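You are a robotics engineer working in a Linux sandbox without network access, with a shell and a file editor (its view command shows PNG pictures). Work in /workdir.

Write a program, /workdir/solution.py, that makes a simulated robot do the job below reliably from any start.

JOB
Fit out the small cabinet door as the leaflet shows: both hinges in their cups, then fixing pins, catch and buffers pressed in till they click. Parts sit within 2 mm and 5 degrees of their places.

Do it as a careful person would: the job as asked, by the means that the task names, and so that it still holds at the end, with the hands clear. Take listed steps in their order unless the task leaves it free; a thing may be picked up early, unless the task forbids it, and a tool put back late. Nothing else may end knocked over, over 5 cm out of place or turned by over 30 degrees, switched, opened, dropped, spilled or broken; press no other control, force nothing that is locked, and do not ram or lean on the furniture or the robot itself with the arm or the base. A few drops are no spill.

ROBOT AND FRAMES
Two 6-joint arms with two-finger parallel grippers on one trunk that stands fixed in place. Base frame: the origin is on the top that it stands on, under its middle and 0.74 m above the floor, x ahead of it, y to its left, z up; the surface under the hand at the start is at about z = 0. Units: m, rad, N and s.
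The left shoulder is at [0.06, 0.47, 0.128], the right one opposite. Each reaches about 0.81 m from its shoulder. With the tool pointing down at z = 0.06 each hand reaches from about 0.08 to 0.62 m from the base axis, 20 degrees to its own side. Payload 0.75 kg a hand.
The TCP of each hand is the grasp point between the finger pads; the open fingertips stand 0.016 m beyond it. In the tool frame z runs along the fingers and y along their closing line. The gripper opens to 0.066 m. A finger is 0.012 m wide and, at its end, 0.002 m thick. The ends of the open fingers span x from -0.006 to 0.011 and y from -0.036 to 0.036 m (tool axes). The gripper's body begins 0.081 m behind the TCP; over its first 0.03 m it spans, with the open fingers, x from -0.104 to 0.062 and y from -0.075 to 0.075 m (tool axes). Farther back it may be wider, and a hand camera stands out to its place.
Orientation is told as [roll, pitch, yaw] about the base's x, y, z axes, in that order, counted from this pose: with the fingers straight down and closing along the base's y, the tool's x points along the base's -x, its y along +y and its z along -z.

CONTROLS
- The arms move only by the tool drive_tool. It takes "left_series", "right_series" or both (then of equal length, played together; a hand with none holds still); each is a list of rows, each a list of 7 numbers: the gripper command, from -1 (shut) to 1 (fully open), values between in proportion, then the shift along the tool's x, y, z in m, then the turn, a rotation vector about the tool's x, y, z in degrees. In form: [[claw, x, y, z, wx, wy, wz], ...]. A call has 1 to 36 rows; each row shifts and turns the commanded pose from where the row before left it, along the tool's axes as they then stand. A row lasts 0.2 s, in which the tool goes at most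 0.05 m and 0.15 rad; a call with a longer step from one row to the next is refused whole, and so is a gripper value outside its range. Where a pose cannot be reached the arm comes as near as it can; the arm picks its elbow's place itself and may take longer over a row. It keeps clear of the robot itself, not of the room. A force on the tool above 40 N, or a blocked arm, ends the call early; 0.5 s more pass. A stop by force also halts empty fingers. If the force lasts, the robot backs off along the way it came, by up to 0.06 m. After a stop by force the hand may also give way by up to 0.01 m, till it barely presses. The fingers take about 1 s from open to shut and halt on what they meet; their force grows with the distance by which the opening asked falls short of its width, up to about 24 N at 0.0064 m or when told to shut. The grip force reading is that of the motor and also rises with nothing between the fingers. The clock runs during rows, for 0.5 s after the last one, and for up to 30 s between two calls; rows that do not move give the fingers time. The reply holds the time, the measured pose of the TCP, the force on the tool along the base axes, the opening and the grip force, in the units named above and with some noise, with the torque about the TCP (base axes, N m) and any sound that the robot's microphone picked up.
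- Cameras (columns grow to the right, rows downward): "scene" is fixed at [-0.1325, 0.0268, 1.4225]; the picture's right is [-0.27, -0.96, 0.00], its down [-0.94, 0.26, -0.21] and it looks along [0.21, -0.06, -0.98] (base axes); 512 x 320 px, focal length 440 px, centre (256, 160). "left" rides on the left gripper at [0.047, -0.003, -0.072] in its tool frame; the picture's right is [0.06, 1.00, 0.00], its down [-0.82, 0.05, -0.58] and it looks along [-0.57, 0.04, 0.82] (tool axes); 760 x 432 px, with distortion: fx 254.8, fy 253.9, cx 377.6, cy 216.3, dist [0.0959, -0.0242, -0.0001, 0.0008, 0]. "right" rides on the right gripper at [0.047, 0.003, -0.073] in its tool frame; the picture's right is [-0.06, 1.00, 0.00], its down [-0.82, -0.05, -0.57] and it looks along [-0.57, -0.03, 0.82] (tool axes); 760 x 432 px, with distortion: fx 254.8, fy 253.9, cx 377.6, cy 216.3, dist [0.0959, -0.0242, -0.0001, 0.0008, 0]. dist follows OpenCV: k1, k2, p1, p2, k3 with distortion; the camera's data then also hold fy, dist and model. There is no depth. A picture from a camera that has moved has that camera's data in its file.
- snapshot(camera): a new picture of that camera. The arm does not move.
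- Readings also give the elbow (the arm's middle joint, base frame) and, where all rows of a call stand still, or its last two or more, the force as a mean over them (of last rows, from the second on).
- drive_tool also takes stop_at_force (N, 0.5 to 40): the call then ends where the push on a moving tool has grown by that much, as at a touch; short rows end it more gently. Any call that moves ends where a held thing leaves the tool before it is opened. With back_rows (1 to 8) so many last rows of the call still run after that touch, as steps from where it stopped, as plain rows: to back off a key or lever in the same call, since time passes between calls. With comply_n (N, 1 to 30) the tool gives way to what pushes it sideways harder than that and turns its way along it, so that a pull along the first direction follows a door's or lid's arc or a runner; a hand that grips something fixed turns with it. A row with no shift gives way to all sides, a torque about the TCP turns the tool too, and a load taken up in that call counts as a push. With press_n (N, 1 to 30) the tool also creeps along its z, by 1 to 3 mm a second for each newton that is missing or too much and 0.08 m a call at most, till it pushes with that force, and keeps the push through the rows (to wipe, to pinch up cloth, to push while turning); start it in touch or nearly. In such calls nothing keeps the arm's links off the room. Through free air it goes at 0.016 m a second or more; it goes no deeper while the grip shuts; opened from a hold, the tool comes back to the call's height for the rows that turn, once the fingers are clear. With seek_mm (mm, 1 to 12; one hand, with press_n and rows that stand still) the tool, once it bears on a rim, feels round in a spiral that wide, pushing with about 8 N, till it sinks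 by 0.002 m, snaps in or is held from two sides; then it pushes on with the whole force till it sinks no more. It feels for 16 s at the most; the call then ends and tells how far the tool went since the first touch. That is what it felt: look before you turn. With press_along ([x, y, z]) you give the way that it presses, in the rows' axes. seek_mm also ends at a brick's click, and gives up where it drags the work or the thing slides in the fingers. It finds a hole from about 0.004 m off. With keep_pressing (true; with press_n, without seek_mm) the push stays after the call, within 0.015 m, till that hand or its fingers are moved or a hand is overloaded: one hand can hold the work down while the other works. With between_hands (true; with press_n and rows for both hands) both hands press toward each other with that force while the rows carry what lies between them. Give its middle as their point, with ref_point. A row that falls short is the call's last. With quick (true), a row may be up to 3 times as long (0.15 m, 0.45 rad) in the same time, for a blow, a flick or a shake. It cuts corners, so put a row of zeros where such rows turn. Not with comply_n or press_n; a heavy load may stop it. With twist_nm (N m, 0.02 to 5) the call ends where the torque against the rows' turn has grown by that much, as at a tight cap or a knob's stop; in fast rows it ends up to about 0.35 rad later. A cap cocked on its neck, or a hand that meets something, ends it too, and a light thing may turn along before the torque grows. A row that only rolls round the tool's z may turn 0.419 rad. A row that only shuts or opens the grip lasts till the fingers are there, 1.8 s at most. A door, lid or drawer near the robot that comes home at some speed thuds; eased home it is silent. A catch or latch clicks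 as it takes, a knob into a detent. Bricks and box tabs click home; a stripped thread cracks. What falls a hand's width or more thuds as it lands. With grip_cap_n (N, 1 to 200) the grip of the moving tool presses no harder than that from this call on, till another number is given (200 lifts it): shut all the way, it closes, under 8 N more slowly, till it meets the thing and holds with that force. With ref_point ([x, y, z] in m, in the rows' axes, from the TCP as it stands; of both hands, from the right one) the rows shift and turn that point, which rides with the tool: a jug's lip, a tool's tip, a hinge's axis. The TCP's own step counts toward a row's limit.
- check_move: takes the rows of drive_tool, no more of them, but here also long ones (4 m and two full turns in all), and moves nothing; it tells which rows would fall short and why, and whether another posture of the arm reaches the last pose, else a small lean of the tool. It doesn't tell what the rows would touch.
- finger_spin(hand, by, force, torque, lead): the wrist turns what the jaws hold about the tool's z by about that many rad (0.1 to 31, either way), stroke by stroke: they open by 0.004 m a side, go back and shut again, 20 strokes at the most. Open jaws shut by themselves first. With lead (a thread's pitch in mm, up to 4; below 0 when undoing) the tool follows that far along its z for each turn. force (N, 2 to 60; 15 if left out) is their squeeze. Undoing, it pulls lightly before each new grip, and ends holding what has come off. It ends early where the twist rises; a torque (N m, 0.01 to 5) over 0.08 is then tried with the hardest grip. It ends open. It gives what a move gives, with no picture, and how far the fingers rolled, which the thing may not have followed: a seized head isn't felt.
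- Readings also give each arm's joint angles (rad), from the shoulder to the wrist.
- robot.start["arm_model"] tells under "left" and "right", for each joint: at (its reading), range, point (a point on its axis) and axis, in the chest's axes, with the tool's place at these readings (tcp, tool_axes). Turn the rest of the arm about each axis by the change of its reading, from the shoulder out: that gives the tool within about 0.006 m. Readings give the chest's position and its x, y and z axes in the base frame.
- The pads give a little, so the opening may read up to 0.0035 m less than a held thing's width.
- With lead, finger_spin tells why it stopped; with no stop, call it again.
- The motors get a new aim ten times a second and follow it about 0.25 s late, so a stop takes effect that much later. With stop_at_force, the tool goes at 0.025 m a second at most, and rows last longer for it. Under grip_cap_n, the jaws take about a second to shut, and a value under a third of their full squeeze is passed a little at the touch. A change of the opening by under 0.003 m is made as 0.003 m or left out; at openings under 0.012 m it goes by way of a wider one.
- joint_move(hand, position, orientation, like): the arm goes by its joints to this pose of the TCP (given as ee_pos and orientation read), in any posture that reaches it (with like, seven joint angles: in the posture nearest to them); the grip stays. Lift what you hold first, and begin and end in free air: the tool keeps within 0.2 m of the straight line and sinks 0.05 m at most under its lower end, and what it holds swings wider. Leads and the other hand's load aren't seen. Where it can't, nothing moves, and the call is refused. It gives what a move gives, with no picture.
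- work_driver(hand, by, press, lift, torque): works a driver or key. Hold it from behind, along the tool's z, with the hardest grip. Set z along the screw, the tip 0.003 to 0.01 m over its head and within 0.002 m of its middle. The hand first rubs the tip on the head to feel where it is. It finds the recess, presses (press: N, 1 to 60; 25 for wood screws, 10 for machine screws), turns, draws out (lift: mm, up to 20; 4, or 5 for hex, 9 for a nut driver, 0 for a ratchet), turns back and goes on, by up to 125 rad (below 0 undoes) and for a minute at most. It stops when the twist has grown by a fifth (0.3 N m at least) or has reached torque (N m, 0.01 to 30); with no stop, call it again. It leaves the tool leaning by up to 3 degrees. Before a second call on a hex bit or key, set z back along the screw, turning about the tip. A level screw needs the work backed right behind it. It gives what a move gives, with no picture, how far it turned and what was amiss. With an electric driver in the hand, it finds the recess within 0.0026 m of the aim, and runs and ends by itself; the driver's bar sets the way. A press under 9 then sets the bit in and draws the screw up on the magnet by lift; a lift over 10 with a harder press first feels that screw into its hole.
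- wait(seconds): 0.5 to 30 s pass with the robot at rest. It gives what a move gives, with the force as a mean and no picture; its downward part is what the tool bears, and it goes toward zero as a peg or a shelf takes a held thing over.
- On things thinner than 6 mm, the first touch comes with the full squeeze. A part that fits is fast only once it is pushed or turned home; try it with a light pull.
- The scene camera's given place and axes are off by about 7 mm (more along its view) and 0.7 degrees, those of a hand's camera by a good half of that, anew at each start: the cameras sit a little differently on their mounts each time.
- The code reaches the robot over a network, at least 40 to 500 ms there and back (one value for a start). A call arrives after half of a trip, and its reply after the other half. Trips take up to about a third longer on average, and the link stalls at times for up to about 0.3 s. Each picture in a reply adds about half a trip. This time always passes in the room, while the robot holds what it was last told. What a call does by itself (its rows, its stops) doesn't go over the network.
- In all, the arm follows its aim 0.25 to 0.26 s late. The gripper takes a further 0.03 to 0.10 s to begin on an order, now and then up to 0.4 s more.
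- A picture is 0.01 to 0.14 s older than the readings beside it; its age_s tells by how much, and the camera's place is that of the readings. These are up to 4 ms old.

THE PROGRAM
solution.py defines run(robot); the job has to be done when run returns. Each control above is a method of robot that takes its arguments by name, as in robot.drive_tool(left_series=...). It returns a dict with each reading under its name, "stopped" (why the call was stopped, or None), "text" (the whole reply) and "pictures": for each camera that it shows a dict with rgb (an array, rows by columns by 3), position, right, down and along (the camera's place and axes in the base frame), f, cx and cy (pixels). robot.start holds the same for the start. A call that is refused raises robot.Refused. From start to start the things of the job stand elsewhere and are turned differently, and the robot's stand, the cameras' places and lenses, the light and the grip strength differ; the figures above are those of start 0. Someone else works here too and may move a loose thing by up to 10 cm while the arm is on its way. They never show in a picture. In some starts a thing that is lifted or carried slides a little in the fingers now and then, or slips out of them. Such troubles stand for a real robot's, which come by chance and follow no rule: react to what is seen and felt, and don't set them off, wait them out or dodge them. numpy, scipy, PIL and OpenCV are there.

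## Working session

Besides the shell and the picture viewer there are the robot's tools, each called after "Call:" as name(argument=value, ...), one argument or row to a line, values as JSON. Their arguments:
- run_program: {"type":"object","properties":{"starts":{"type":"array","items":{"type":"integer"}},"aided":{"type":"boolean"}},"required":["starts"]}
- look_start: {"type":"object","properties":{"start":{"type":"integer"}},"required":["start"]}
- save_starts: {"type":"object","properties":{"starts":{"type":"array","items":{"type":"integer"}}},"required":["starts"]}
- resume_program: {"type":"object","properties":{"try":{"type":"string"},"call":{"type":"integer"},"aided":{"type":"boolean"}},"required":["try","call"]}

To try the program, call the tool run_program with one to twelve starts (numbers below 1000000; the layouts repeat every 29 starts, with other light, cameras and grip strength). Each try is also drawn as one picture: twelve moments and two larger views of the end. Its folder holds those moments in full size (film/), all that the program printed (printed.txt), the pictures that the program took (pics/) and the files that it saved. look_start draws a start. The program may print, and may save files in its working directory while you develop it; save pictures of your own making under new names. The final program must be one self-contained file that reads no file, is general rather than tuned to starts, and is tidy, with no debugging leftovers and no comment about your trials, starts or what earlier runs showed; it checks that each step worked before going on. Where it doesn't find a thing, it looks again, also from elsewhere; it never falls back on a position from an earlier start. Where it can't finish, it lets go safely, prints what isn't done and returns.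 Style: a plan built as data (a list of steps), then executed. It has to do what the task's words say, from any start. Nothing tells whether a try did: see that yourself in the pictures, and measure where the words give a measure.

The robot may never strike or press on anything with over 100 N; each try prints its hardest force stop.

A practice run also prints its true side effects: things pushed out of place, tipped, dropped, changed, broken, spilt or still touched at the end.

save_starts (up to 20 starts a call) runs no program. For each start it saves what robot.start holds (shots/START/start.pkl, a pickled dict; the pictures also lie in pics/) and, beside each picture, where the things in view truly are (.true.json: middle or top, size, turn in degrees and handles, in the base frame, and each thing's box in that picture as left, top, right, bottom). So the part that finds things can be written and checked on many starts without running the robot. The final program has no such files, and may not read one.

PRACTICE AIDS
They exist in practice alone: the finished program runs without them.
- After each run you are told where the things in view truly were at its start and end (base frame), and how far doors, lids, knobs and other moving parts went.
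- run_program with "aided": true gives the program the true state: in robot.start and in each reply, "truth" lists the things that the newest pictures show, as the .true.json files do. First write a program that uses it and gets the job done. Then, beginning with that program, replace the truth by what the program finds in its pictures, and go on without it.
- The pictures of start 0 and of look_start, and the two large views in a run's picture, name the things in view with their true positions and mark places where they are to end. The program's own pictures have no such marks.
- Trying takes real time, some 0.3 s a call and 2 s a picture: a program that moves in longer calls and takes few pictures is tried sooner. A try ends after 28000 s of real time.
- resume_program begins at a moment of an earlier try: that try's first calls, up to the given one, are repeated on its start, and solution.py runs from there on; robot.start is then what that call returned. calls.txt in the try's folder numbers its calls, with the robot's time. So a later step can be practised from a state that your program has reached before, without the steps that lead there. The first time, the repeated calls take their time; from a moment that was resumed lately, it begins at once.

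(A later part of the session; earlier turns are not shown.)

```bash
cd /workdir && cat src/50_parts.py
```

```text
# ---------------------------------------------------------------- the parts
# A part's axes: z runs up out of its hole, and the origin is in the face that it is seated on.

@dataclass(eq=False)
class Grip:
    """Where the fingers can close on a part, in millimetres, and how well it holds there."""
    centre: tuple
    axis: np.ndarray
    width: float
    merit: float = 1.0


def round_grips(head, shaft, length, middle):
    """Grips on a round part that lies with its x up, given its diameters; the lesser ones are for tight places."""
    places = ((5.5, head, 1.0), (0, head, 0.45), (10.5, head, 0.4), (-9.5, shaft, 0.3))
    rolls = ((0, 1.0), (13, 0.6), (-13, 0.6), (24, 0.3), (-24, 0.3))
    return ([Grip((0, 0, z), heading((90 + roll) * DEG), width, merit * upright)
             for z, width, merit in places for roll, upright in rolls]
            + [Grip((0, y, middle), UP, length, merit) for y, merit in ((0, 0.4), (2.5, 0.2), (-2.5, 0.2))])


@dataclass(eq=False)
class Kind:
    name: str
    count: int              # how many the leaflet lists
    solids: list            # convex pieces, as points
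    rests: list             # the ways that it lies on a level face, as turns; the usual one first
    grips: list             # the first one is the one that it is fitted with
    leans: tuple            # the hand's lean in degrees when it takes the part to fit it
    proud: float = 0.0      # how far it stands out of its seat till it is pressed
    symmetry: int = 1       # in how many turns about its z it looks the same
    faces: list = None      # the pieces that show in a picture, where others mirror the table
    marks: list = ()        # round marks and holes on those faces
    colour: str = "grey"
    tone: tuple = (0, 9)    # how light it looks against the door's white

    def __post_init__(self):
        self.faces = self.faces or self.solids
        self.points = np.concatenate(self.solids)
        self.boxes = np.array([[solid.min(axis=0), solid.max(axis=0)] for solid in self.solids])
        self.corners = np.concatenate([block(*box.T / MM) for box in self.boxes])
        self.middle = (self.points.min(axis=0) + self.points.max(axis=0)) / 2
        self.radius = np.linalg.norm(self.points - self.middle, axis=1).max()
        self.depth, self.top = -self.points[:, 2].min(), self.points[:, 2].max()

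    def lying(self, place, yaw, rest=None):
        """The pose with its middle over a place on a level face."""
        axes = rot(UP * yaw) @ (self.rests[0] if rest is None else rest)
        lift = -np.min(self.points @ axes[2])
        return frame(place + UP * lift - (axes @ self.middle) * [1, 1, 0], axes)

    def righted(self, pose, up=UP):
        """Of the poses that look the same, the one whose x points most nearly up."""
        step = 2 * np.pi / self.symmetry
        return pose @ frame(axes=rot(UP * step * np.round(bearing(up @ pose[:3, :3]) / step)))

    def tipped(self, pose):
        """By how much a pose is turned about its y from the usual way to lie."""
        return wrap(bearing(pose[2, [2, 0]]) - bearing(self.rests[0][2, [2, 0]]))

    def odds(self, pose):
        """A factor that favours the usual way to lie over others that look about as good."""
        return 1 - 0.15 * ramp(abs(self.tipped(pose)), 8 * DEG, 60 * DEG)


def lying_over(*degrees):
    return [rot(-Y * angle * DEG) for angle in degrees]


FLANGE = np.concatenate([turned([(4.3, 0), (4.3, 2)], x, y, 12) for x in (-15.8, -6.4) for y in (-30.3, 30.3)])
HINGE = Kind("hinge", 2, [turned([(17.5, -11.5), (17.5, 0)]), FLANGE, block((3.6, 55.4), (-8.1, 8.1), (4, 18.8))],
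             rests=lying_over(0, -24),
             grips=[*(Grip((x, 0, 13), Y, 16.2, merit) for x, merit in ((23, 1.0), (36, 0.6), (48, 0.3))),
                    *(Grip((-11.1, y, 1), X, 18, 0.25) for y in (28, -28))],
             leans=(25, 19, 30, 12),
             faces=[block((3.6, 55.4), (-8.1, 8.1), [18.8]), FLANGE],
             marks=[turned([(3.6, 2)], -11, y) for y in (26, -26)] + [turned([(3.9, 18.8)], x) for x in (27.5, 45.4)])
PIN = Kind("pin", 4, [turned([(6, 0), (6, 9), (5.3, 10)]), turned([(3, 0), (3, -9.5), (1.1, -12.6)])],
           rests=lying_over(90, 180), grips=round_grips(12, 6, 22.6, -1.3), leans=(52, 49), proud=0.0065,
           symmetry=360, colour="black", tone=(0, 0.32))
BUFFER = Kind("buffer", 2, [turned([(7.5, 0), (7.5, 8.6), (4, 10.5)]), turned([(4, 0), (4, -7), (2.5, -9)])],
              rests=lying_over(90, 64, 180), grips=round_grips(15, 8, 19.5, 0.75), leans=(52, 49), proud=0.0025,
              symmetry=360, tone=(0.36, 0.85))
CATCH_CASE = [block((-8, 8), (-23, 23), (0, 12.4)),
              *(turned([(2.5, 0), (2.5, -7), (0.8, -10)], 0, y) for y in (16, -16))]
CATCH = Kind("catch", 1, [*CATCH_CASE, block((-5, 5), (-14, 14), (12.4, 13.6))], rests=lying_over(90, 54, 180),
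             grips=[Grip((0, 0, 7), Y, 46), Grip((0, 0, 6.8), UP, 13.6), Grip((0, 0, 6.2), X, 16),
                    Grip((0, 0, 1), Y, 46, 0.4), Grip((0, 0, 12), Y, 46, 0.4),
                    *(Grip((0, y, 1.8), UP, 23.6, 0.3) for y in (16, -16))],
             leans=(52, 49), proud=0.003, symmetry=2, faces=CATCH_CASE, colour="red")


@dataclass(eq=False)
class Part:
    kind: Kind
    pose: np.ndarray
    match: float = 0.0      # the share of its outline that the pictures bore out

    @property
    def place(self):
        return carry(self.pose, self.kind.middle)

    @property
    def bodies(self):
        return [carry(self.pose, solid) for solid in self.kind.solids]

    @property
    def bottom(self):
        return carry(self.pose, self.kind.points)[:, 2].min()


def hull(pixels):
    """Indices of the points on their convex outline, in the order that keeps it on the right."""
    return cv2.convexHull(np.float32(pixels), returnPoints=False)[:, 0]


def outline(view, kind, pose):
    """Points of a part that lie on an edge in the picture, and the edge's outward direction there."""
    rings = [piece[hull(view.project(carry(pose, piece)))] for piece in [*kind.faces, *kind.marks]]
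    corners = [view.project(carry(pose, ring)) for ring in rings]
    sides = [np.roll(ring, -1, axis=0) - ring for ring in corners]
    normals = [unit(side[:, ::-1] * [1, -1]) for side in sides]
    points, across = [], []
    for index, ring in enumerate(rings):
        lengths = np.r_[0, np.cumsum(np.linalg.norm(sides[index], axis=1))]
        count = int(np.clip(lengths[-1] / 2.5, 8, 90))
        at = np.interp((np.arange(count) + 0.5) / count * lengths[-1], lengths, np.arange(len(lengths)))
        first, share = np.minimum(at.astype(int), len(ring) - 1), at[:, None] % 1
        spots = ring[first] * (1 - share) + np.roll(ring, -1, axis=0)[first] * share
        beyond = view.project(carry(pose, spots)) + normals[index][first]
        shown = np.ones(count, bool)
        for other in range(len(kind.faces) if index < len(kind.faces) else 0):
            depth = np.einsum("nmi,mi->nm", beyond[:, None] - corners[other], normals[other]).max(axis=1)
            shown &= (depth > 0.5) | (other == index)
        points.append(spots[shown])
        across.append(normals[index][first][shown])
    return np.concatenate(points), np.concatenate(across)


def part_edges(view, kind, pixels, across, reach):
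    """Near each pixel of an outline: the offset of the clearest edge, its strength, and if it is in view."""
    offsets = np.arange(-reach - 1.5, reach + 1.6, 0.5)
    spots = pixels[:, None] + offsets[:, None] * across[:, None]
    light = sample(view.light, spots, 0)
    tint = sample(-2.5 * view.redness if kind.colour == "red" else view.warmth, spots, 0)
    step = (light[:, 4:] - light[:, :-4]) / (light.mean(axis=1, keepdims=True) + 15)
    step = (step if kind.colour == "black" else np.abs(step)) + 1.2 * (tint[:, 4:] - tint[:, :-4])
    rows = np.arange(len(pixels))
    peak = 1 + np.argmax(step[:, 1:-1] * (1 - 0.4 * (offsets[3:-3] / reach) ** 2), axis=1)
    before, top, after = (step[rows, peak + k] for k in (-1, 0, 1))
    between = np.clip(0.25 * (before - after) / np.minimum(before - 2 * top + after, -1e-6), -0.5, 0.5)
    return offsets[2:-2][peak] + between, top, sample(view.free, pixels, 0) > 0.99


def fit_part(views, kind, pose, spread, reach=4.0):
    """Bring a pose onto the edges in some views; spread is how far it may be off, as a 6 x 6 root."""
    guess, bloom = pose, 0.0
    prior = np.diag(np.r_[np.zeros(6), 0.4 ** -2])
    prior[:6, :6] = np.linalg.inv(spread @ spread.T)
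    for reach in np.round(np.geomspace(reach, 2, 2 + int(reach / 2)) * 2) / 2:
        seen = []
        for view in views:
            points, across = outline(view, kind, pose)
            pixels = view.project(carry(pose, points))
            offset, strength, shown = part_edges(view, kind, pixels, across, reach)
            seen.append((view, points[shown], (pixels + offset[:, None] * across)[shown], across[shown],
                         ramp(strength[shown], 0.03, 0.12), shown.mean()))

        def misses(change):
            moved = nudged(pose, change[:6])
            return np.concatenate([np.sum((view.project(carry(moved, points)) - edges) * across, axis=1)
                                   for view, points, edges, across, *_ in seen]) + bloom + change[6]

        clear = np.concatenate([entry[4] for entry in seen])
        if len(clear) < 8:
            return Part(kind, guess)
        for tolerance in reach / np.array([2, 3, 4]):
            miss, slope = gradient(misses, 7)
            trust = 0.5 * clear / (1 + (miss / tolerance) ** 2) / tolerance ** 2
            step = -np.linalg.solve(slope.T @ (slope * trust[:, None]) + prior,
                                    slope.T @ (trust * miss) + prior @ np.r_[twist_between(guess, pose), bloom])
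            pose, bloom = nudged(pose, step[:6]), bloom + step[6]
    in_view = max(entry[5] for entry in seen)
    return Part(kind, pose, np.mean(clear * (np.abs(miss) < 1.0)) * ramp(in_view, 0.2, 0.8))


def silhouette(view, kind, pose):
    return [cv2.convexHull(np.float32(view.project(carry(pose, face)))) for face in kind.faces]


def likeness(view, kind, on_door):
    """For each pixel, from 0 to 1, how much it looks like this kind of part and not like what lies under it."""
    if kind.colour == "red":
        return ramp(view.redness, 0.04, 0.10) * view.free
    white = morphed(view.light, cv2.MORPH_CLOSE, 61) + 1
    if kind.colour == "black":
        stands_out = ramp(view.light / white, 0.93, 0.78)
    elif kind is HINGE:
        rough = ramp(morphed(view.light, cv2.MORPH_GRADIENT, 3) / white, 0.04, 0.08)
        stands_out = morphed(rough * on_door * view.free, cv2.MORPH_CLOSE, 15)
    else:
        crisp = convex_patches((view.crispness > 0.018) * morphed(on_door * view.free, cv2.MORPH_ERODE, 13), 8)
        stands_out = morphed(convex_patches(morphed(crisp, cv2.MORPH_DILATE, 15), 0), cv2.MORPH_ERODE, 19)
    grey = ramp(view.warmth, 0.32, 0.16) * ramp(view.redness, -0.14, -0.08)
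    return (grey * np.where(on_door, stands_out, 1) * view.free).astype(np.float32)


def edge_field(light):
    """The edges' directions as doubled angles, so that their sign does not count."""
    slope = slopes(light)
    doubled = (slope / (np.abs(slope) + 1e-6)) ** 2 * ramp(np.abs(slope) / (light + 15), 0.01, 0.04)
    return cv2.GaussianBlur(np.dstack([doubled.real, doubled.imag]).astype(np.float32), (0, 0), 1.5)


def match_blob(view, kind, features, box, level):
    """The lying poses that best explain the patch in a box of the picture, each with its score."""
    centre = box[:2] + box[2:] / 2
    found = []
    for rest, yaw in itertools.product(kind.rests, range(0, 360, 10 if kind is HINGE else 15)):
        if abs(rest[2, 2]) > 0.99 and yaw * kind.symmetry >= 360:
            continue
        pose = kind.lying(UP * level, yaw * DEG, rest)
        height = carry(pose, np.concatenate(kind.faces).mean(axis=0))[2]
        start = view.on_level(centre, height)
        pose = shifted(pose, start * [1, 1, 0])
        shapes = silhouette(view, kind, pose)
        corners = np.concatenate(shapes)[:, 0]
        low = np.floor(corners.min(axis=0)) - 5
        size = np.int32(corners.max(axis=0) - low + 6)
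        if size.max() > 360:
            continue
        inside = np.zeros(size[::-1], np.float32)
        for shape in shapes:
            cv2.fillPoly(inside, [np.int32((shape - low) * 16)], 1, shift=4)
        around = cv2.dilate(inside, np.ones((7, 7))) - inside
        edges = edge_field(100 * inside + 50)
        template = np.dstack([inside / inside.sum() - 0.7 * around / around.sum(), 0.6 * edges / np.sum(edges ** 2)])
        play = np.int32(np.abs(box[2:] - size + 10) / 2 + 0.12 * size + 2)
        window = cv2.warpAffine(features, np.c_[np.eye(2), play - low], tuple(size + 2 * play), flags=cv2.INTER_NEAREST)
        _, score, _, shift = cv2.minMaxLoc(cv2.matchTemplate(window, template, cv2.TM_CCORR))
        found.append((score * kind.odds(pose), shifted(pose, view.on_level(centre + shift - play, height) - start)))
    return sorted(found, key=lambda entry: -entry[0])


def resemblance(view, part, like):
    """How well the pixels within a part's outline suit it, from 0 to 1."""
    shapes = silhouette(view, part.kind, part.pose)
    inside = view.filled(shapes) * view.free > 0
    around = (view.filled(shapes, 14) - view.filled(shapes, 6)) * view.free > 0
    if not inside.any() or not around.any():
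        return 0.0
    white = view.light * np.where(view.warmth > 0.2, np.where(view.redness < -0.05, 1.4, 2.2), 1)
    tone = np.median(view.light[inside]) / (np.percentile(white[around], 65) + 1)
    darkest, lightest = part.kind.tone
    return (ramp(like[inside].mean(), 0.3, 0.7)
            * ramp(tone, darkest - 0.15, darkest) * ramp(tone, lightest + 0.15, lightest))


def best_first(parts):
    return sorted(parts, key=lambda part: -part.match)


def distinct(parts):
    """Of parts that take up the same room, only the first."""
    def clash(first, second):
        return (np.linalg.norm((first.place - second.place)[:2]) < 0.009
                or box_distance(carry(inverse(first.pose), second.place[None]), first.kind.boxes)[0] < 0.004)

    kept = []
    for part in parts:
        if not any(clash(other, part) for other in kept):
            kept.append(part)
    return kept


def levelled(part, level):
    """The part lying flat on a level face where it nearly does; else None."""
    tilt = np.cross(max((part.pose[:3, :3] @ rest[2] for rest in part.kind.rests), key=lambda up: up[2]), UP)
    pose = nudged(part.pose, np.r_[0, 0, 0, tilt])
    pose = shifted(pose, part.place - carry(pose, part.kind.middle))
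    gap = Part(part.kind, pose).bottom - level
    if np.linalg.norm(tilt) * part.kind.radius < 0.0025 and -0.005 < gap < 0.0025:
        return shifted(pose, -UP * gap)
    return None


def find_parts(view, door, wanted, kinds):
    """The parts that lie loose in a view, at places for which wanted(place) holds."""
    on_door = view.filled([view.around(carry(door, DOOR_RIM))], 2)
    edges = edge_field(view.light) * (view.free * ramp(view.crispness, 0.004, 0.014))[..., None]
    found = []
    for kind in kinds:
        like = likeness(view, kind, on_door)
        joined = morphed(morphed(like > 0.6, cv2.MORPH_CLOSE, 9 if kind is HINGE else 1), cv2.MORPH_OPEN, 4)
        for *box, area in cv2.connectedComponentsWithStats(np.uint8(joined))[2][1:]:
            box = np.array(box, float)
            centre = box[:2] + box[2:] / 2
            level = DOOR_TOP * (from_rim(door, view.on_level(centre, DOOR_TOP)) < 0)
            place = view.on_level(centre, level + 0.008)
            usual = sum(map(cv2.contourArea, silhouette(view, kind, kind.lying(place - UP * 0.008, 0))))
            if not 0.2 < area / (usual + 1) < 4 or not wanted(place):
                continue
            for _ in range(1 + int(area / usual / 1.3)):
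                tried = [fit_part([view], kind, pose, leeway(4, 1, 4, 10), 5 if kind is HINGE else 3)
                         for score, pose in match_blob(view, kind, np.dstack([like, edges]), box, level)[:4]
                         if score > 0.45]
                tried = [Part(kind, part.pose, part.match * kind.odds(part.pose) * resemblance(view, part, like))
                         for part in tried]
                part = max(tried, key=lambda part: part.match, default=None)
                if part is None or part.match < 0.4:
                    break
                like = like * (1 - view.filled(silhouette(view, kind, part.pose), 1))
                found.append(part)
    return found
```

```bash
cd /workdir && cat src/20_arm.py src/30_view.py
```

```text
# ---------------------------------------------------------------- the arm

ROWS_A_CALL = 36
WAIST_LIMIT = 1.325                 # farther inward the arm meets the robot's body
SAG = np.array([0, 3.2, 2.2, 0, 0, 0]) * 1e-3                # rad per N m of own weight
GIVE = np.array([3.2, 6.3, 3.2, 25, 25, 25]) * 1e-3          # rad per N m of a push
STICTION = np.array([2.6, 17.5, 5.8, 2.8, 2.8, 2.0]) * 1e-3  # rad of command lost to friction
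JERK = np.array([1.6, 1.8, 2.4, 2.8, 2.8, 3.5]) * 1e-3       # rad by which a small move scatters
# Spread of the calibration: base pose, joint zeros, joint flex, camera mount.
CALIBRATION_SPREAD = np.r_[[10 * MM] * 2, 3 * MM, [0.5 * DEG] * 2, 2 * DEG,
                           [1.0 * DEG] * 3, [3.0 * DEG] * 2, 4.0 * DEG,
                           [0.001] * 2, 0.01, [5 * MM] * 3, [0.5 * DEG] * 3]


class Kinematics:
    """Closed-form model of one arm, with a calibration from read joints to the true pose."""

    def __init__(self, start, side):
        model = start["arm_model"][side]
        points = np.array(model["point"]) + start["chest position"]
        upper = points[3] - points[1]
        self.shoulder = points[1]
        self.upper = np.linalg.norm(upper)
        self.fore = np.linalg.norm(points[5] - points[3])
        self.hand = np.linalg.norm(np.array(model["tcp"]) - model["point"][5])
        forward = np.cross(model["axis"][1], UP)
        self.crook = np.arctan2(upper @ forward, upper[2]) - model["at"][1]
        self.limits = np.array(model["range"])[[0, 1, 3, 4, 5, 6]] + [0.06, -0.06]
        self.limits[0] = -WAIST_LIMIT, WAIST_LIMIT
        self.calibration = np.zeros(len(CALIBRATION_SPREAD))

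    def links(self, q):
        """Elbow, wrist and tool pose of the ideal arm."""
        waist = rot(UP * q[0])
        fore = waist @ rot(Y * (q[1] + q[2]))
        elbow = self.shoulder + self.upper * waist @ rot(Y * (q[1] + self.crook))[:, 2]
        wrist = elbow + self.fore * fore[:, 2]
        axes = fore @ rot(UP * q[3]) @ rot(Y * q[4]) @ rot(UP * q[5])
        return elbow, wrist, frame(wrist + self.hand * axes[:, 2], axes)

    def ideal_pose(self, q):
        return self.links(q)[2]

    def ideal_joints(self, pose):
        """Joints of the ideal arm for a tool pose, elbow up; at full stretch where it is too far."""
        wrist = pose[:3, 3] - self.hand * pose[:3, 2] - self.shoulder
        span = np.linalg.norm(wrist)
        bend = np.arccos(np.clip((span ** 2 - self.upper ** 2 - self.fore ** 2) / (2 * self.upper * self.fore), -1, 1))
        upper = (np.arctan2(np.hypot(*wrist[:2]), wrist[2])
                 - np.arctan2(self.fore * np.sin(bend), self.upper + self.fore * np.cos(bend)))
        waist = bearing(wrist)
        rest = (rot(UP * waist) @ rot(Y * (upper + bend))).T @ pose[:3, :3]
        return np.array([waist, upper - self.crook, bend + self.crook, bearing(rest[:, 2]),
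                         np.arccos(np.clip(rest[2, 2], -1, 1)), np.arctan2(rest[2, 1], -rest[2, 0])])

    def weight(self, q):
        """Rough torque of the arm's own weight on each pitch joint, N m."""
        upper = self.upper * np.sin(q[1] + self.crook)
        fore = self.fore * np.sin(q[1] + q[2])
        hand = 0.09 * np.sin(q[1] + q[2] + q[4] * np.cos(q[3]))
        wrist = 7.8 * hand
        elbow = wrist + 11.5 * fore
        return np.array([0, elbow + 20.7 * upper, elbow, 0, wrist, 0])

    def joint_errors(self, q, calibration):
        flex = np.zeros(6)
        flex[[1, 2, 4]] = calibration[12:15]
        return calibration[6:12] + flex * self.weight(q)

    def base_error(self, calibration):
        return nudged(frame(self.shoulder), calibration[:6]) @ frame(-self.shoulder)

    def true_pose(self, q, calibration=None):
        calibration = self.calibration if calibration is None else calibration
        return self.base_error(calibration) @ self.ideal_pose(q + self.joint_errors(q, calibration))

    def joints_for(self, pose):
        """Read joints that put the tool at a true pose."""
        q = self.ideal_joints(inverse(self.base_error(self.calibration)) @ pose)
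        q = q - self.joint_errors(q - self.calibration[6:12], self.calibration)
        return np.r_[q[:5], wrap(q[5])]

    def slack(self, q):
        """How far the joints keep from their ends, from full stretch and from a straight wrist."""
        return min(np.min(q - self.limits[:, 0]), np.min(self.limits[:, 1] - q),
                   q[2] - self.crook - 0.25, q[4] - 0.15, 2.2 - abs(q[3]))


class Arm(Kinematics):
    """Moves one arm in true poses, making up for sag and joint friction."""

    def __init__(self, robot, side):
        super().__init__(robot.start, side)
        self.robot, self.side = robot, side
        self.outward = 1 if side == "left" else -1
        self.opening = OPENING          # as asked for
        self.held = None                # the part in its fingers, in the tool's axes
        self.grasp = None               # that part's pose when the fingers closed
        self.clicks = 0                 # how many it has heard
        self.stiction = STICTION.copy()
        self.play = np.zeros(6)         # where each joint stands within its friction, -1 to 1
        self.drift = np.eye(4)          # what the last picture found beyond the calibration
        self.sightings = []
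        self.white = np.ones(3)         # the colour that its camera gives to white
        self.take(robot.start)
        self.given_mount = inverse(self.ideal_pose(self.q)) @ camera_pose(robot.start["pictures"][side])

    def take(self, reply):
        """Keep the readings of a reply."""
        self.reply = reply
        axes = Rotation.from_euler("xyz", reply[self.side + "_orientation"]).as_matrix()
        self.q = self.ideal_joints(frame(reply[self.side + "_ee_pos"], axes @ np.diag([-1, 1, -1])))
        self.width = reply[self.side + "_grip_width"]
        self.force = np.array(reply[self.side + "_wrist_force"])

    @property
    def pose(self):
        return self.drift @ self.true_pose(self.q)

    @property
    def claw(self):
        return float(np.clip(2 * self.opening / OPENING - 1, -1, 1))

    def mount(self, calibration=None):
        """The camera's pose in the tool's axes."""
        calibration = self.calibration if calibration is None else calibration
        return nudged(self.given_mount, calibration[15:21])

    def joints_at(self, pose):
        q = self.joints_for(inverse(self.drift) @ pose)
        if self.slack(q) < -0.03:
            raise Trouble(f"the {self.side} arm cannot reach there")
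        return q

    def friction(self, q):
        loaded = np.ones(6)
        loaded[1] = 0.45 + 0.55 * abs(self.weight(q)[1]) / 7.0
        return self.stiction * loaded

    def command_for(self, q, play):
        return q - SAG * self.weight(q) + self.friction(q) * play

    def rows_through(self, commands):
        poses = [self.ideal_pose(c) for c in commands]
        steps = [inverse(a) @ b for a, b in zip(poses, poses[1:])]
        return [np.r_[self.claw, step[:3, 3], rotvec(step[:3, :3]) / DEG].round(7).tolist() for step in steps]

    def row_shares(self, path):
        """Each step of a way through joint positions, as a share of the longest row that the robot takes."""
        steps = np.array([twist_between(a, b) for a, b in itertools.pairwise(map(self.ideal_pose, path))])
        return np.maximum(np.linalg.norm(steps[:, :3], axis=1) / 0.05, np.linalg.norm(steps[:, 3:], axis=1) / 0.15)

    def in_rows(self, path):
        """A way through joint positions, in even steps that each suit one row."""
        marks = np.r_[0, np.cumsum(self.row_shares(path) / 0.62 + 1e-6)]
        at = np.linspace(0, marks[-1], int(marks[-1]) + 2)[1:]
        return list(np.stack([np.interp(at, marks, column) for column in np.transpose(path)], -1))

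    def joint_line(self, start, goal):
        return self.in_rows(np.linspace(start, goal, 12))

    def drive(self, commands, **options):
        """Play the steps from each commanded joint position to the next; False where that ended early or fell short."""
        steps = zip(commands, commands[1:], self.row_shares(commands))
        rows = self.rows_through([commands[0], *(between for first, second, share in steps
                                                 for between in np.linspace(first, second, 2 + int(share / 0.9))[1:])])
        for first in range(0, len(rows), ROWS_A_CALL):
            try:
                self.take(self.robot.drive_tool(**{self.side + "_series": rows[first:first + ROWS_A_CALL]}, **options))
            except self.robot.Refused as refusal:
                raise Trouble(f"a move of the {self.side} arm was refused: {refusal}") from refusal
            self.clicks += bool(re.search(r"heard:.*(snap|click)", self.reply["text"]))
            if self.reply["stopped"] or "out of reach" in self.reply["text"]:
                return False
        return True

    def commands_along(self, path):
        """What to command for a way from here through joint positions, and the joints' play at its end."""
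        play, marks = 0.4 * self.play, self.q
        commands = [self.command_for(self.q, self.play)]
        for index, q in enumerate(path):
            ahead = path[min(index + 1, len(path) - 1)] - marks
            play = np.where(np.abs(ahead) > 0.0007, np.sign(ahead), play)
            marks = np.where(np.abs(q - marks) > 0.0007, q, marks)
            commands.append(self.command_for(q, play))
        return commands, play

    def follow(self, path, **options):
        """Go through a list of joint positions, one row for each, and learn from the lag how the joints stick."""
        start, before = self.q, self.play
        commands, play = self.commands_along(path)
        done = self.drive(commands, **options)
        lag = (commands[-1] - self.command_for(self.q, 0)) / self.friction(self.q)
        if not done:
            self.play = 0.5 * play
        elif np.abs(path[-1] - start).max() > 0.08:
            self.play = play
        else:
            driven = np.abs(play) == 1
            stuck = driven & ((self.q - start) * play < 0.001)
            self.play = np.clip(np.where(driven, 0.6 * lag + 0.4 * play, lag), -2, 2)
            self.play = np.where(stuck, 0.85 * play, self.play)
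            turning = driven & (play * before < 0)
            self.stiction *= np.where(turning, 1 + 0.2 * np.clip(lag * play - 1, -0.4, 0.4), 1)
            self.stiction = np.clip(self.stiction, 0.5 * STICTION, 1.8 * STICTION)
        return done

    def objections(self, path):
        """Where the robot, with its fingers as they are, finds a way out of reach or too near to itself.

        Gives whether it does so anywhere, and whether at the way's end.
        """
        commands = self.commands_along(path)[0]
        rows = self.rows_through(commands[:-2:1 + len(commands) // 30] + commands[-2:])
        try:
            text = self.robot.check_move(**{self.side + "_series": rows})["text"]
        except self.robot.Refused:
            return True, False
        short = re.search(r"would fall short: row ([\d, ]+)", text)
        return bool(short), bool(short) and int(short[1].split(",")[-1]) >= len(rows) - 1

    def slide(self, goal, pace=0.015, **options):
        """Take the tool to a true pose along a straight line."""
        start = self.pose
        twist = twist_between(start, goal)
        count = int(max(np.linalg.norm(twist[:3]) / pace, np.linalg.norm(twist[3:]) / 0.08)) + 1
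        path = [self.joints_at(nudged(start, twist * (k + 1) / count)) for k in range(count)]
        return self.follow(path, **options)

    def settle(self, goal, point=(0, 0, 0.012), within=0.6 * MM, tries=8):
        """Correct in free air till a point of the tool is where the goal pose puts it.

        The joints move in small jerks, so each correction uses as few of them as it can.
        Gives the distance that is left.
        """
        def miss(change):
            pose = self.drift @ self.true_pose(self.q + change)
            return np.r_[(carry(pose, point) - carry(goal, point)) * [1, 1, 0.7],
                         0.025 * twist_between(goal, pose)[3:]]

        for attempt in range(tries + 1):
            error, slope = gradient(miss, 6)
            left = np.linalg.norm(error)
            if left < within * (1 + attempt / tries / 2) or attempt == tries:
                return left
            options = []
            for chosen in list(itertools.product((0, 1), repeat=6))[1:]:
                change = -np.linalg.lstsq(slope * chosen, error, rcond=None)[0] * chosen
                change = np.sign(change) * np.maximum(np.abs(change), 0.7 * JERK)
                scatter = np.sum((slope * chosen * JERK) ** 2)
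                options.append((np.sum((error + slope @ change) ** 2) + 0.6 * scatter, change))
            change = min(options, key=lambda option: option[0])[1]
            steps = 2 + int(np.abs(change).max() / 0.04)
            self.follow([self.q + change * min(k + 1, steps) / steps for k in range(steps + 1)])

    def slope_at(self, point):
        """How a point of the tool shifts and turns with each joint."""
        tip = self.pose @ frame(point)
        return gradient(lambda d: twist_between(tip, self.drift @ self.true_pose(self.q + d) @ frame(point)), 6)[1]

    def push(self, point, most):
        """Push straight down with a point of the tool, harder step by step, till a click or that force.

        Each joint is commanded ahead by what it yields, so the point does not wander. Gives where it got to.
        """
        start, clicks = carry(self.pose, point), self.clicks
        command = self.command_for(self.q, self.play)
        for _ in range(22):
            moved, slope = carry(self.pose, point) - start, self.slope_at(point)
            change = np.linalg.solve(slope, np.r_[-0.6 * moved[:2], np.zeros(4)]) - 3.0 * GIVE * slope[2]
            done = self.drive(np.linspace(command, command + change, 3))
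            command = command + change
            if not done or self.clicks > clicks or self.force[2] > most or moved[2] < -0.016:
                break
        reached, self.play = carry(self.pose, point), np.zeros(6)
        if done:
            self.drive(np.linspace(command, self.command_for(self.q, 0), 4))
        return reached

    def ease_off(self):
        """Take back a downward push without lifting the tool."""
        for _ in range(2):
            if self.force[2] > 3.5:
                self.drive(np.linspace(self.q, self.q + (self.force[2] - 2) * GIVE * self.slope_at(np.zeros(3))[2], 3))
                self.play = np.clip(self.play, -0.8, 0.8)

    def open_to(self, width):
        self.opening = width
        return self.drive([self.q, self.q])

    def snapshot(self):
        """A picture, placed where the calibration expects the camera."""
        picture = self.robot.snapshot(camera=self.side)["pictures"][self.side]
        q = self.ideal_joints(camera_pose(picture) @ inverse(self.given_mount))
        return View(picture, self.true_pose(q) @ self.mount(), q, self.mount(), self.width, self.white)

    def learn(self, view, information):
        """Add a camera pose that was measured on the door to the calibration."""
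        doubt = np.linalg.inv(information + np.eye(6)) + leeway(0.3, 0.3, 0.07, 0.07) ** 2
        self.sightings.append((view.q, view.pose, np.linalg.cholesky(np.linalg.inv(doubt)).T))
        self.calibrate()

    def calibrate(self):
        """Fit the calibration to all camera poses measured on the door so far."""
        def misses(calibration):
            mount = self.mount(calibration)
            return np.array([root @ twist_between(seen, self.true_pose(q, calibration) @ mount)
                             for q, seen, root in self.sightings])

        for _ in range(3):
            miss, slope = gradient(lambda d: misses(self.calibration + d), len(self.calibration), 1e-6)
            trust = 1 / (1 + np.sum(miss ** 2, axis=1) / max(20, 3 * np.median(np.sum(miss ** 2, axis=1))))
            normal = np.einsum("n,nij,nik->jk", trust, slope, slope) + np.diag(CALIBRATION_SPREAD ** -2)
            pull = np.einsum("n,nij,ni->j", trust, slope, miss) + self.calibration / CALIBRATION_SPREAD ** 2
            self.calibration = self.calibration - np.linalg.solve(normal, pull)


# ---------------------------------------------------------------- pictures

OPENING = 0.066
# A finger's sections from its base to its tip in the tool's axes, mm: z, x from and to, inner and outer face.
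FINGER = np.array([(-81, -24, 22, 3, 24), (-55, -24, 31, 3, 24), (-47, -22, 29, 3, 23),
                   (-35, -18, 21, 3, 20), (16, -2.5, 8.5, 0, 1.5)])


@cache
def shut_finger(depths, across):
    sections = [[np.interp(z, FINGER[:, 0], column) for column in FINGER.T] for z in depths]
    return np.array([(x, y, z) for z, first, last, *faces in sections
                     for x in np.linspace(first, last, across) for y in faces]) * MM


def finger_points(width, side, depths, across=2):
    """Points on both faces of a finger at the given tool z (mm)."""
    return (shut_finger(depths, across) + Y * width / 2) * [1, side, 1]


def camera_pose(picture):
    left, _, right = np.linalg.svd(np.array([picture["right"], picture["down"], picture["along"]]).T)
    return frame(picture["position"], left @ right)


class View:
    """A hand camera's picture with the pose that it was taken from."""

    def __init__(self, picture, pose, q, mount, width, white=(1, 1, 1)):
        self.rgb = (picture["rgb"] / white).astype(np.float32)
        self.focal = np.array([picture["f"], picture.get("fy", picture["f"])])
        self.centre = np.array([picture["cx"], picture["cy"]])
        self.distortion = np.array(picture.get("dist", np.zeros(5)), float)
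        self.pose, self.q, self.mount, self.width = pose, q, mount, width

    def project(self, points, pose=None):
        """Pixels of points; those that the lens cannot see land far outside the picture."""
        pose = self.pose if pose is None else pose
        local = (points - pose[:3, 3]) @ pose[:3, :3]
        depth = np.maximum(local[..., 2], 0.005)
        x, y = local[..., 0] / depth, local[..., 1] / depth
        spread = np.minimum(x * x + y * y, 3.0)
        k1, k2, p1, p2, k3 = self.distortion
        gain = 1 + spread * (k1 + spread * (k2 + spread * k3))
        bent = np.stack([x * gain + 2 * p1 * x * y + p2 * (spread + 2 * x * x),
                         y * gain + 2 * p2 * x * y + p1 * (spread + 2 * y * y)], -1)
        return bent * self.focal + self.centre

    def on_level(self, pixel, height):
        """Where the ray through a pixel meets a horizontal plane."""
        matrix = np.array([[self.focal[0], 0, self.centre[0]], [0, self.focal[1], self.centre[1]], [0, 0, 1]])
        flat = cv2.undistortPoints(np.array([[pixel]], float), matrix, self.distortion)[0, 0]
        ray = self.pose[:3, :3] @ np.r_[flat, 1]
        return self.pose[:3, 3] + ray * (height - self.pose[2, 3]) / min(ray[2], -1e-3)

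    def filled(self, outlines, grow=0):
        """A mask of the picture with these outlines filled in and grown by some pixels."""
        mask = np.zeros(self.rgb.shape[:2], np.uint8)
        for outline in outlines:
            cv2.fillPoly(mask, [np.int32(np.clip(outline, -4000, 4000) * 16)], 1, shift=4)
        return cv2.dilate(mask, np.ones((2 * grow + 1,) * 2)).astype(np.float32)

    def around(self, points):
        """The outline of a convex body, from those of its points that are in front of the camera."""
        ahead = points[(points - self.pose[:3, 3]) @ self.pose[:3, 2] > 0.01]
        return cv2.convexHull(np.float32(self.project(ahead))) if len(ahead) else np.zeros((1, 1, 2))

    @cached_property
    def free(self):
        """1 where the hand's own fingers do not hide the scene."""
        sections = [self.project(finger_points(self.width, side, depths), self.mount)
                    for side in (1, -1) for depths in ((16, -35), (-35, -47, -55, -81))]
        return 1 - self.filled([cv2.convexHull(np.float32(section)) for section in sections], 3)

    @cached_property
    def light(self):
        return cv2.GaussianBlur(self.rgb.mean(axis=2), (0, 0), 0.6)

    @cached_property
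    def crispness(self):
        """High on the edges of things, low on soft shadows."""
        shade = np.log(self.light + 15)
        return np.abs(slopes(cv2.GaussianBlur(shade, (0, 0), 0.7) - cv2.GaussianBlur(shade, (0, 0), 2.5)))

    @cached_property
    def tints(self):
        red, green, blue = cv2.split(np.log(cv2.GaussianBlur(self.rgb, (0, 0), 1.0) + 6))
        return red - blue, red + blue - 2 * green

    @property
    def warmth(self):
        """High on all wood, near zero on grey things."""
        return self.tints[0]

    @property
    def redness(self):
        """Near zero on the table, above it on the catch, below it on the yellow racks."""
        return self.tints[1]


def sample(image, pixels, outside=np.nan):
    """Interpolated image values at an array of pixels."""
    flat = np.reshape(pixels, (-1, 2)).astype(np.float32)
    padded = np.resize(flat, (len(flat) // 1000 + 1, 1000, 2))
    values = cv2.remap(image, padded[..., 0], padded[..., 1], cv2.INTER_LINEAR, borderValue=(outside,) * 4)
    return values.reshape(-1, *image.shape[2:])[:len(flat)].reshape(np.shape(pixels)[:-1] + image.shape[2:])


def slopes(image):
    """An image's gradient, as complex numbers."""
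    return (cv2.Sobel(image, -1, 1, 0) + 1j * cv2.Sobel(image, -1, 0, 1)) / 8


def morphed(image, operation, width):
    return cv2.morphologyEx(np.float32(image), operation, np.ones((width, width)))


def convex_patches(mask, smallest):
    """A mask with its small patches left out and the others filled to their convex outlines."""
    filled = np.zeros(mask.shape, np.uint8)
    for contour in cv2.findContours(np.uint8(mask), cv2.RETR_EXTERNAL, cv2.CHAIN_APPROX_SIMPLE)[0]:
        if cv2.contourArea(contour) >= smallest:
            cv2.fillPoly(filled, [cv2.convexHull(contour)], 1)
    return filled > 0


def saturation(rgb):
    return np.ptp(rgb, axis=-1) / (rgb.max(axis=-1) + 8)


def colour_cast(rgb, share):
    """The camera's colour for white, from that share of some pixels which is the palest without being burnt out."""
    rgb = np.reshape(rgb, (-1, 3))
    rgb = rgb[(rgb.max(axis=1) < 250) & (rgb.min(axis=1) > 60) & (saturation(rgb) < 0.24)]
    if len(rgb) < 10:
        return np.ones(3)
    pale = rgb[rgb.min(axis=1) >= np.quantile(rgb.min(axis=1), 1 - share)]
    return np.median(pale / pale.mean(axis=1, keepdims=True), axis=0)
```

```bash
cd /workdir && cat resume.py dev/resume.py dev/state.py dev/exp_drag.py an37.py; cat mk.sh; ls runs | tail -15; cat runs/024_start1027/printed.txt | tail -12
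```

```text
"""resume.py run call [steps]: builds solution.py to go on from the checkpoint at that call"""
from L import *
import sys,base64
L=load(sys.argv[1]); c=[(o['n'],kw) for n,kw,o in L if n=='note:state']; print([(n,kw['step']) for n,kw in c])
kw=[kw for n,kw in c if n==int(sys.argv[2])][0]
open('dev/blob.py','w').write('\nimport base64\nLAST = %s\nBLOB = base64.b64decode(%r)\n'%(sys.argv[3] if len(sys.argv)>3 else 9,base64.b64encode(kw['blob']).decode()))
os.system('./mk.sh dev/blob.py dev/resume.py')


def experiment(robot):
    f, plan = load_state(robot, BLOB)
    f.work_through(plan[:LAST])
    for arm in f.arms: f.park(arm)
    print("Not done:", ", ".join(step.name for step in plan if not step.done) or "nothing")


KINDS = [HINGE, CATCH, BUFFER, PIN]


def dump_state(robot, state):
    import io, pickle, zlib
    G = globals()
    class P(pickle.Pickler):
        def persistent_id(s, o):
            if o is robot: return ('robot', '')
            if isinstance(o, Kind): return ('kind', o.name)
            if isinstance(o, type) and G.get(o.__name__) is o and o.__module__ == Kind.__module__: return ('class', o.__name__)
    bench = state[0].bench; votes = bench.votes; bench.votes = votes.astype(np.float16)
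    replies = [a.reply for a in state[0].arms]
    for a in state[0].arms: a.reply = {'t': a.reply['t']}
    f = io.BytesIO(); P(f).dump(state); bench.votes = votes
    for a, r in zip(state[0].arms, replies): a.reply = r
    return zlib.compress(f.getvalue(), 1)


def load_state(robot, blob):
    import io, pickle, zlib
    G = globals()
    class U(pickle.Unpickler):
        def persistent_load(s, p):
            return robot if p[0] == 'robot' else {k.name: k for k in KINDS}[p[1]] if p[0] == 'kind' else G[p[1]]
    state = U(io.BytesIO(zlib.decompress(blob))).load()
    state[0].bench.votes = state[0].bench.votes.astype(float)
    return state


def experiment(robot):
    f, plan = load_state(robot, BLOB)
    for part in 2 * [p for p in f.bench.parts() if p not in f.bench.fitted]:
        try:
            part = f.inspect(part); before = part.place
            part = f.drag(part); meant = part.place
            part = f.inspect(part); print('drag', part.kind.name, ((meant - before) * 1000).round(1), ((part.place - before) * 1000).round(1))
        except Trouble as t: print(t); f.recover()
from L import *
import sys,zlib,io
S=lib(); exec(open('dev/state.py').read(),S.__dict__); rng=np.random.default_rng(int(sys.argv[1])); tot=[0,0,0]
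for r in sys.argv[2:]:
    L=load(r); blob=[kw['blob'] for n,kw,o in L if n=='note:state'][0]; f,plan=S.load_state(None,blob); b=f.bench; parts=b.parts()
    for k in range(36):
        p=parts[k%len(parts)]; old=p.pose
        for _ in range(200):
            place=p.place*[1,1,0]+rng.uniform(.03,.1)*S.heading(rng.uniform(0,7)); pose=p.kind.lying(place,rng.uniform(0,7)); pts=S.carry(pose,p.kind.points)
            if b.from_low(pts,[p]).min()>0.001 and S.from_rim(b.door,pts).min()>0.001 and b.from_tall(pts).min()>0 and b.from_robot(pts).min()>0 and place[0]>0.0: break
        p.pose=pose; F=f.planner.fetchings(p); tot[0]+=1
        if not F:
            tot[1]+=1; D=f.planner.draggings(p); tot[2]+=not D
            print(r,p.kind.name,(place*1000).round(0),'low %.0f tall %.0f robot %.0f'%(b.from_low(pts,[p]).min()*1000,b.from_tall(pts).min()*1000,b.from_robot(pts).min()*1000),'drag',len(D),round(D[0][0],2) if D else '',flush=True)
        p.pose=old
print(tot)
#!/bin/sh
# dev build: library + logging (+ optional files); "final" builds the plain program
cd /workdir
if [ "$1" = final ]; then cat src/*.py > solution.py; else cat src/*.py dev/log.py dev/state.py "$@" dev/trace.py > solution.py; fi
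python3 -c "import ast;ast.parse(open('solution.py').read())" && wc -l solution.py
023_start73
023_start76
023_start77
024_start1015
024_start1016
024_start1019
024_start1023
024_start1026
024_start1027
024_start1028
024_start1029
024_start1031
024_start1032
024_start1033
024_start1034
fixing pin 4: the pin has moved
fixing pin 4: no hand gets at the pin
fixing pin 4: no hand gets at the pin
fixing pin 4: no hand gets at the pin
fixing pin 4: no hand gets at the pin
fixing pin 4: no hand gets at the pin
fixing pin 4: the pin is not where it was seen
fixing pin 4: no hand gets at the pin
fixing pin 4: no hand gets at the pin
Not done: fixing pin 4, catch, buffer 1, buffer 2
```

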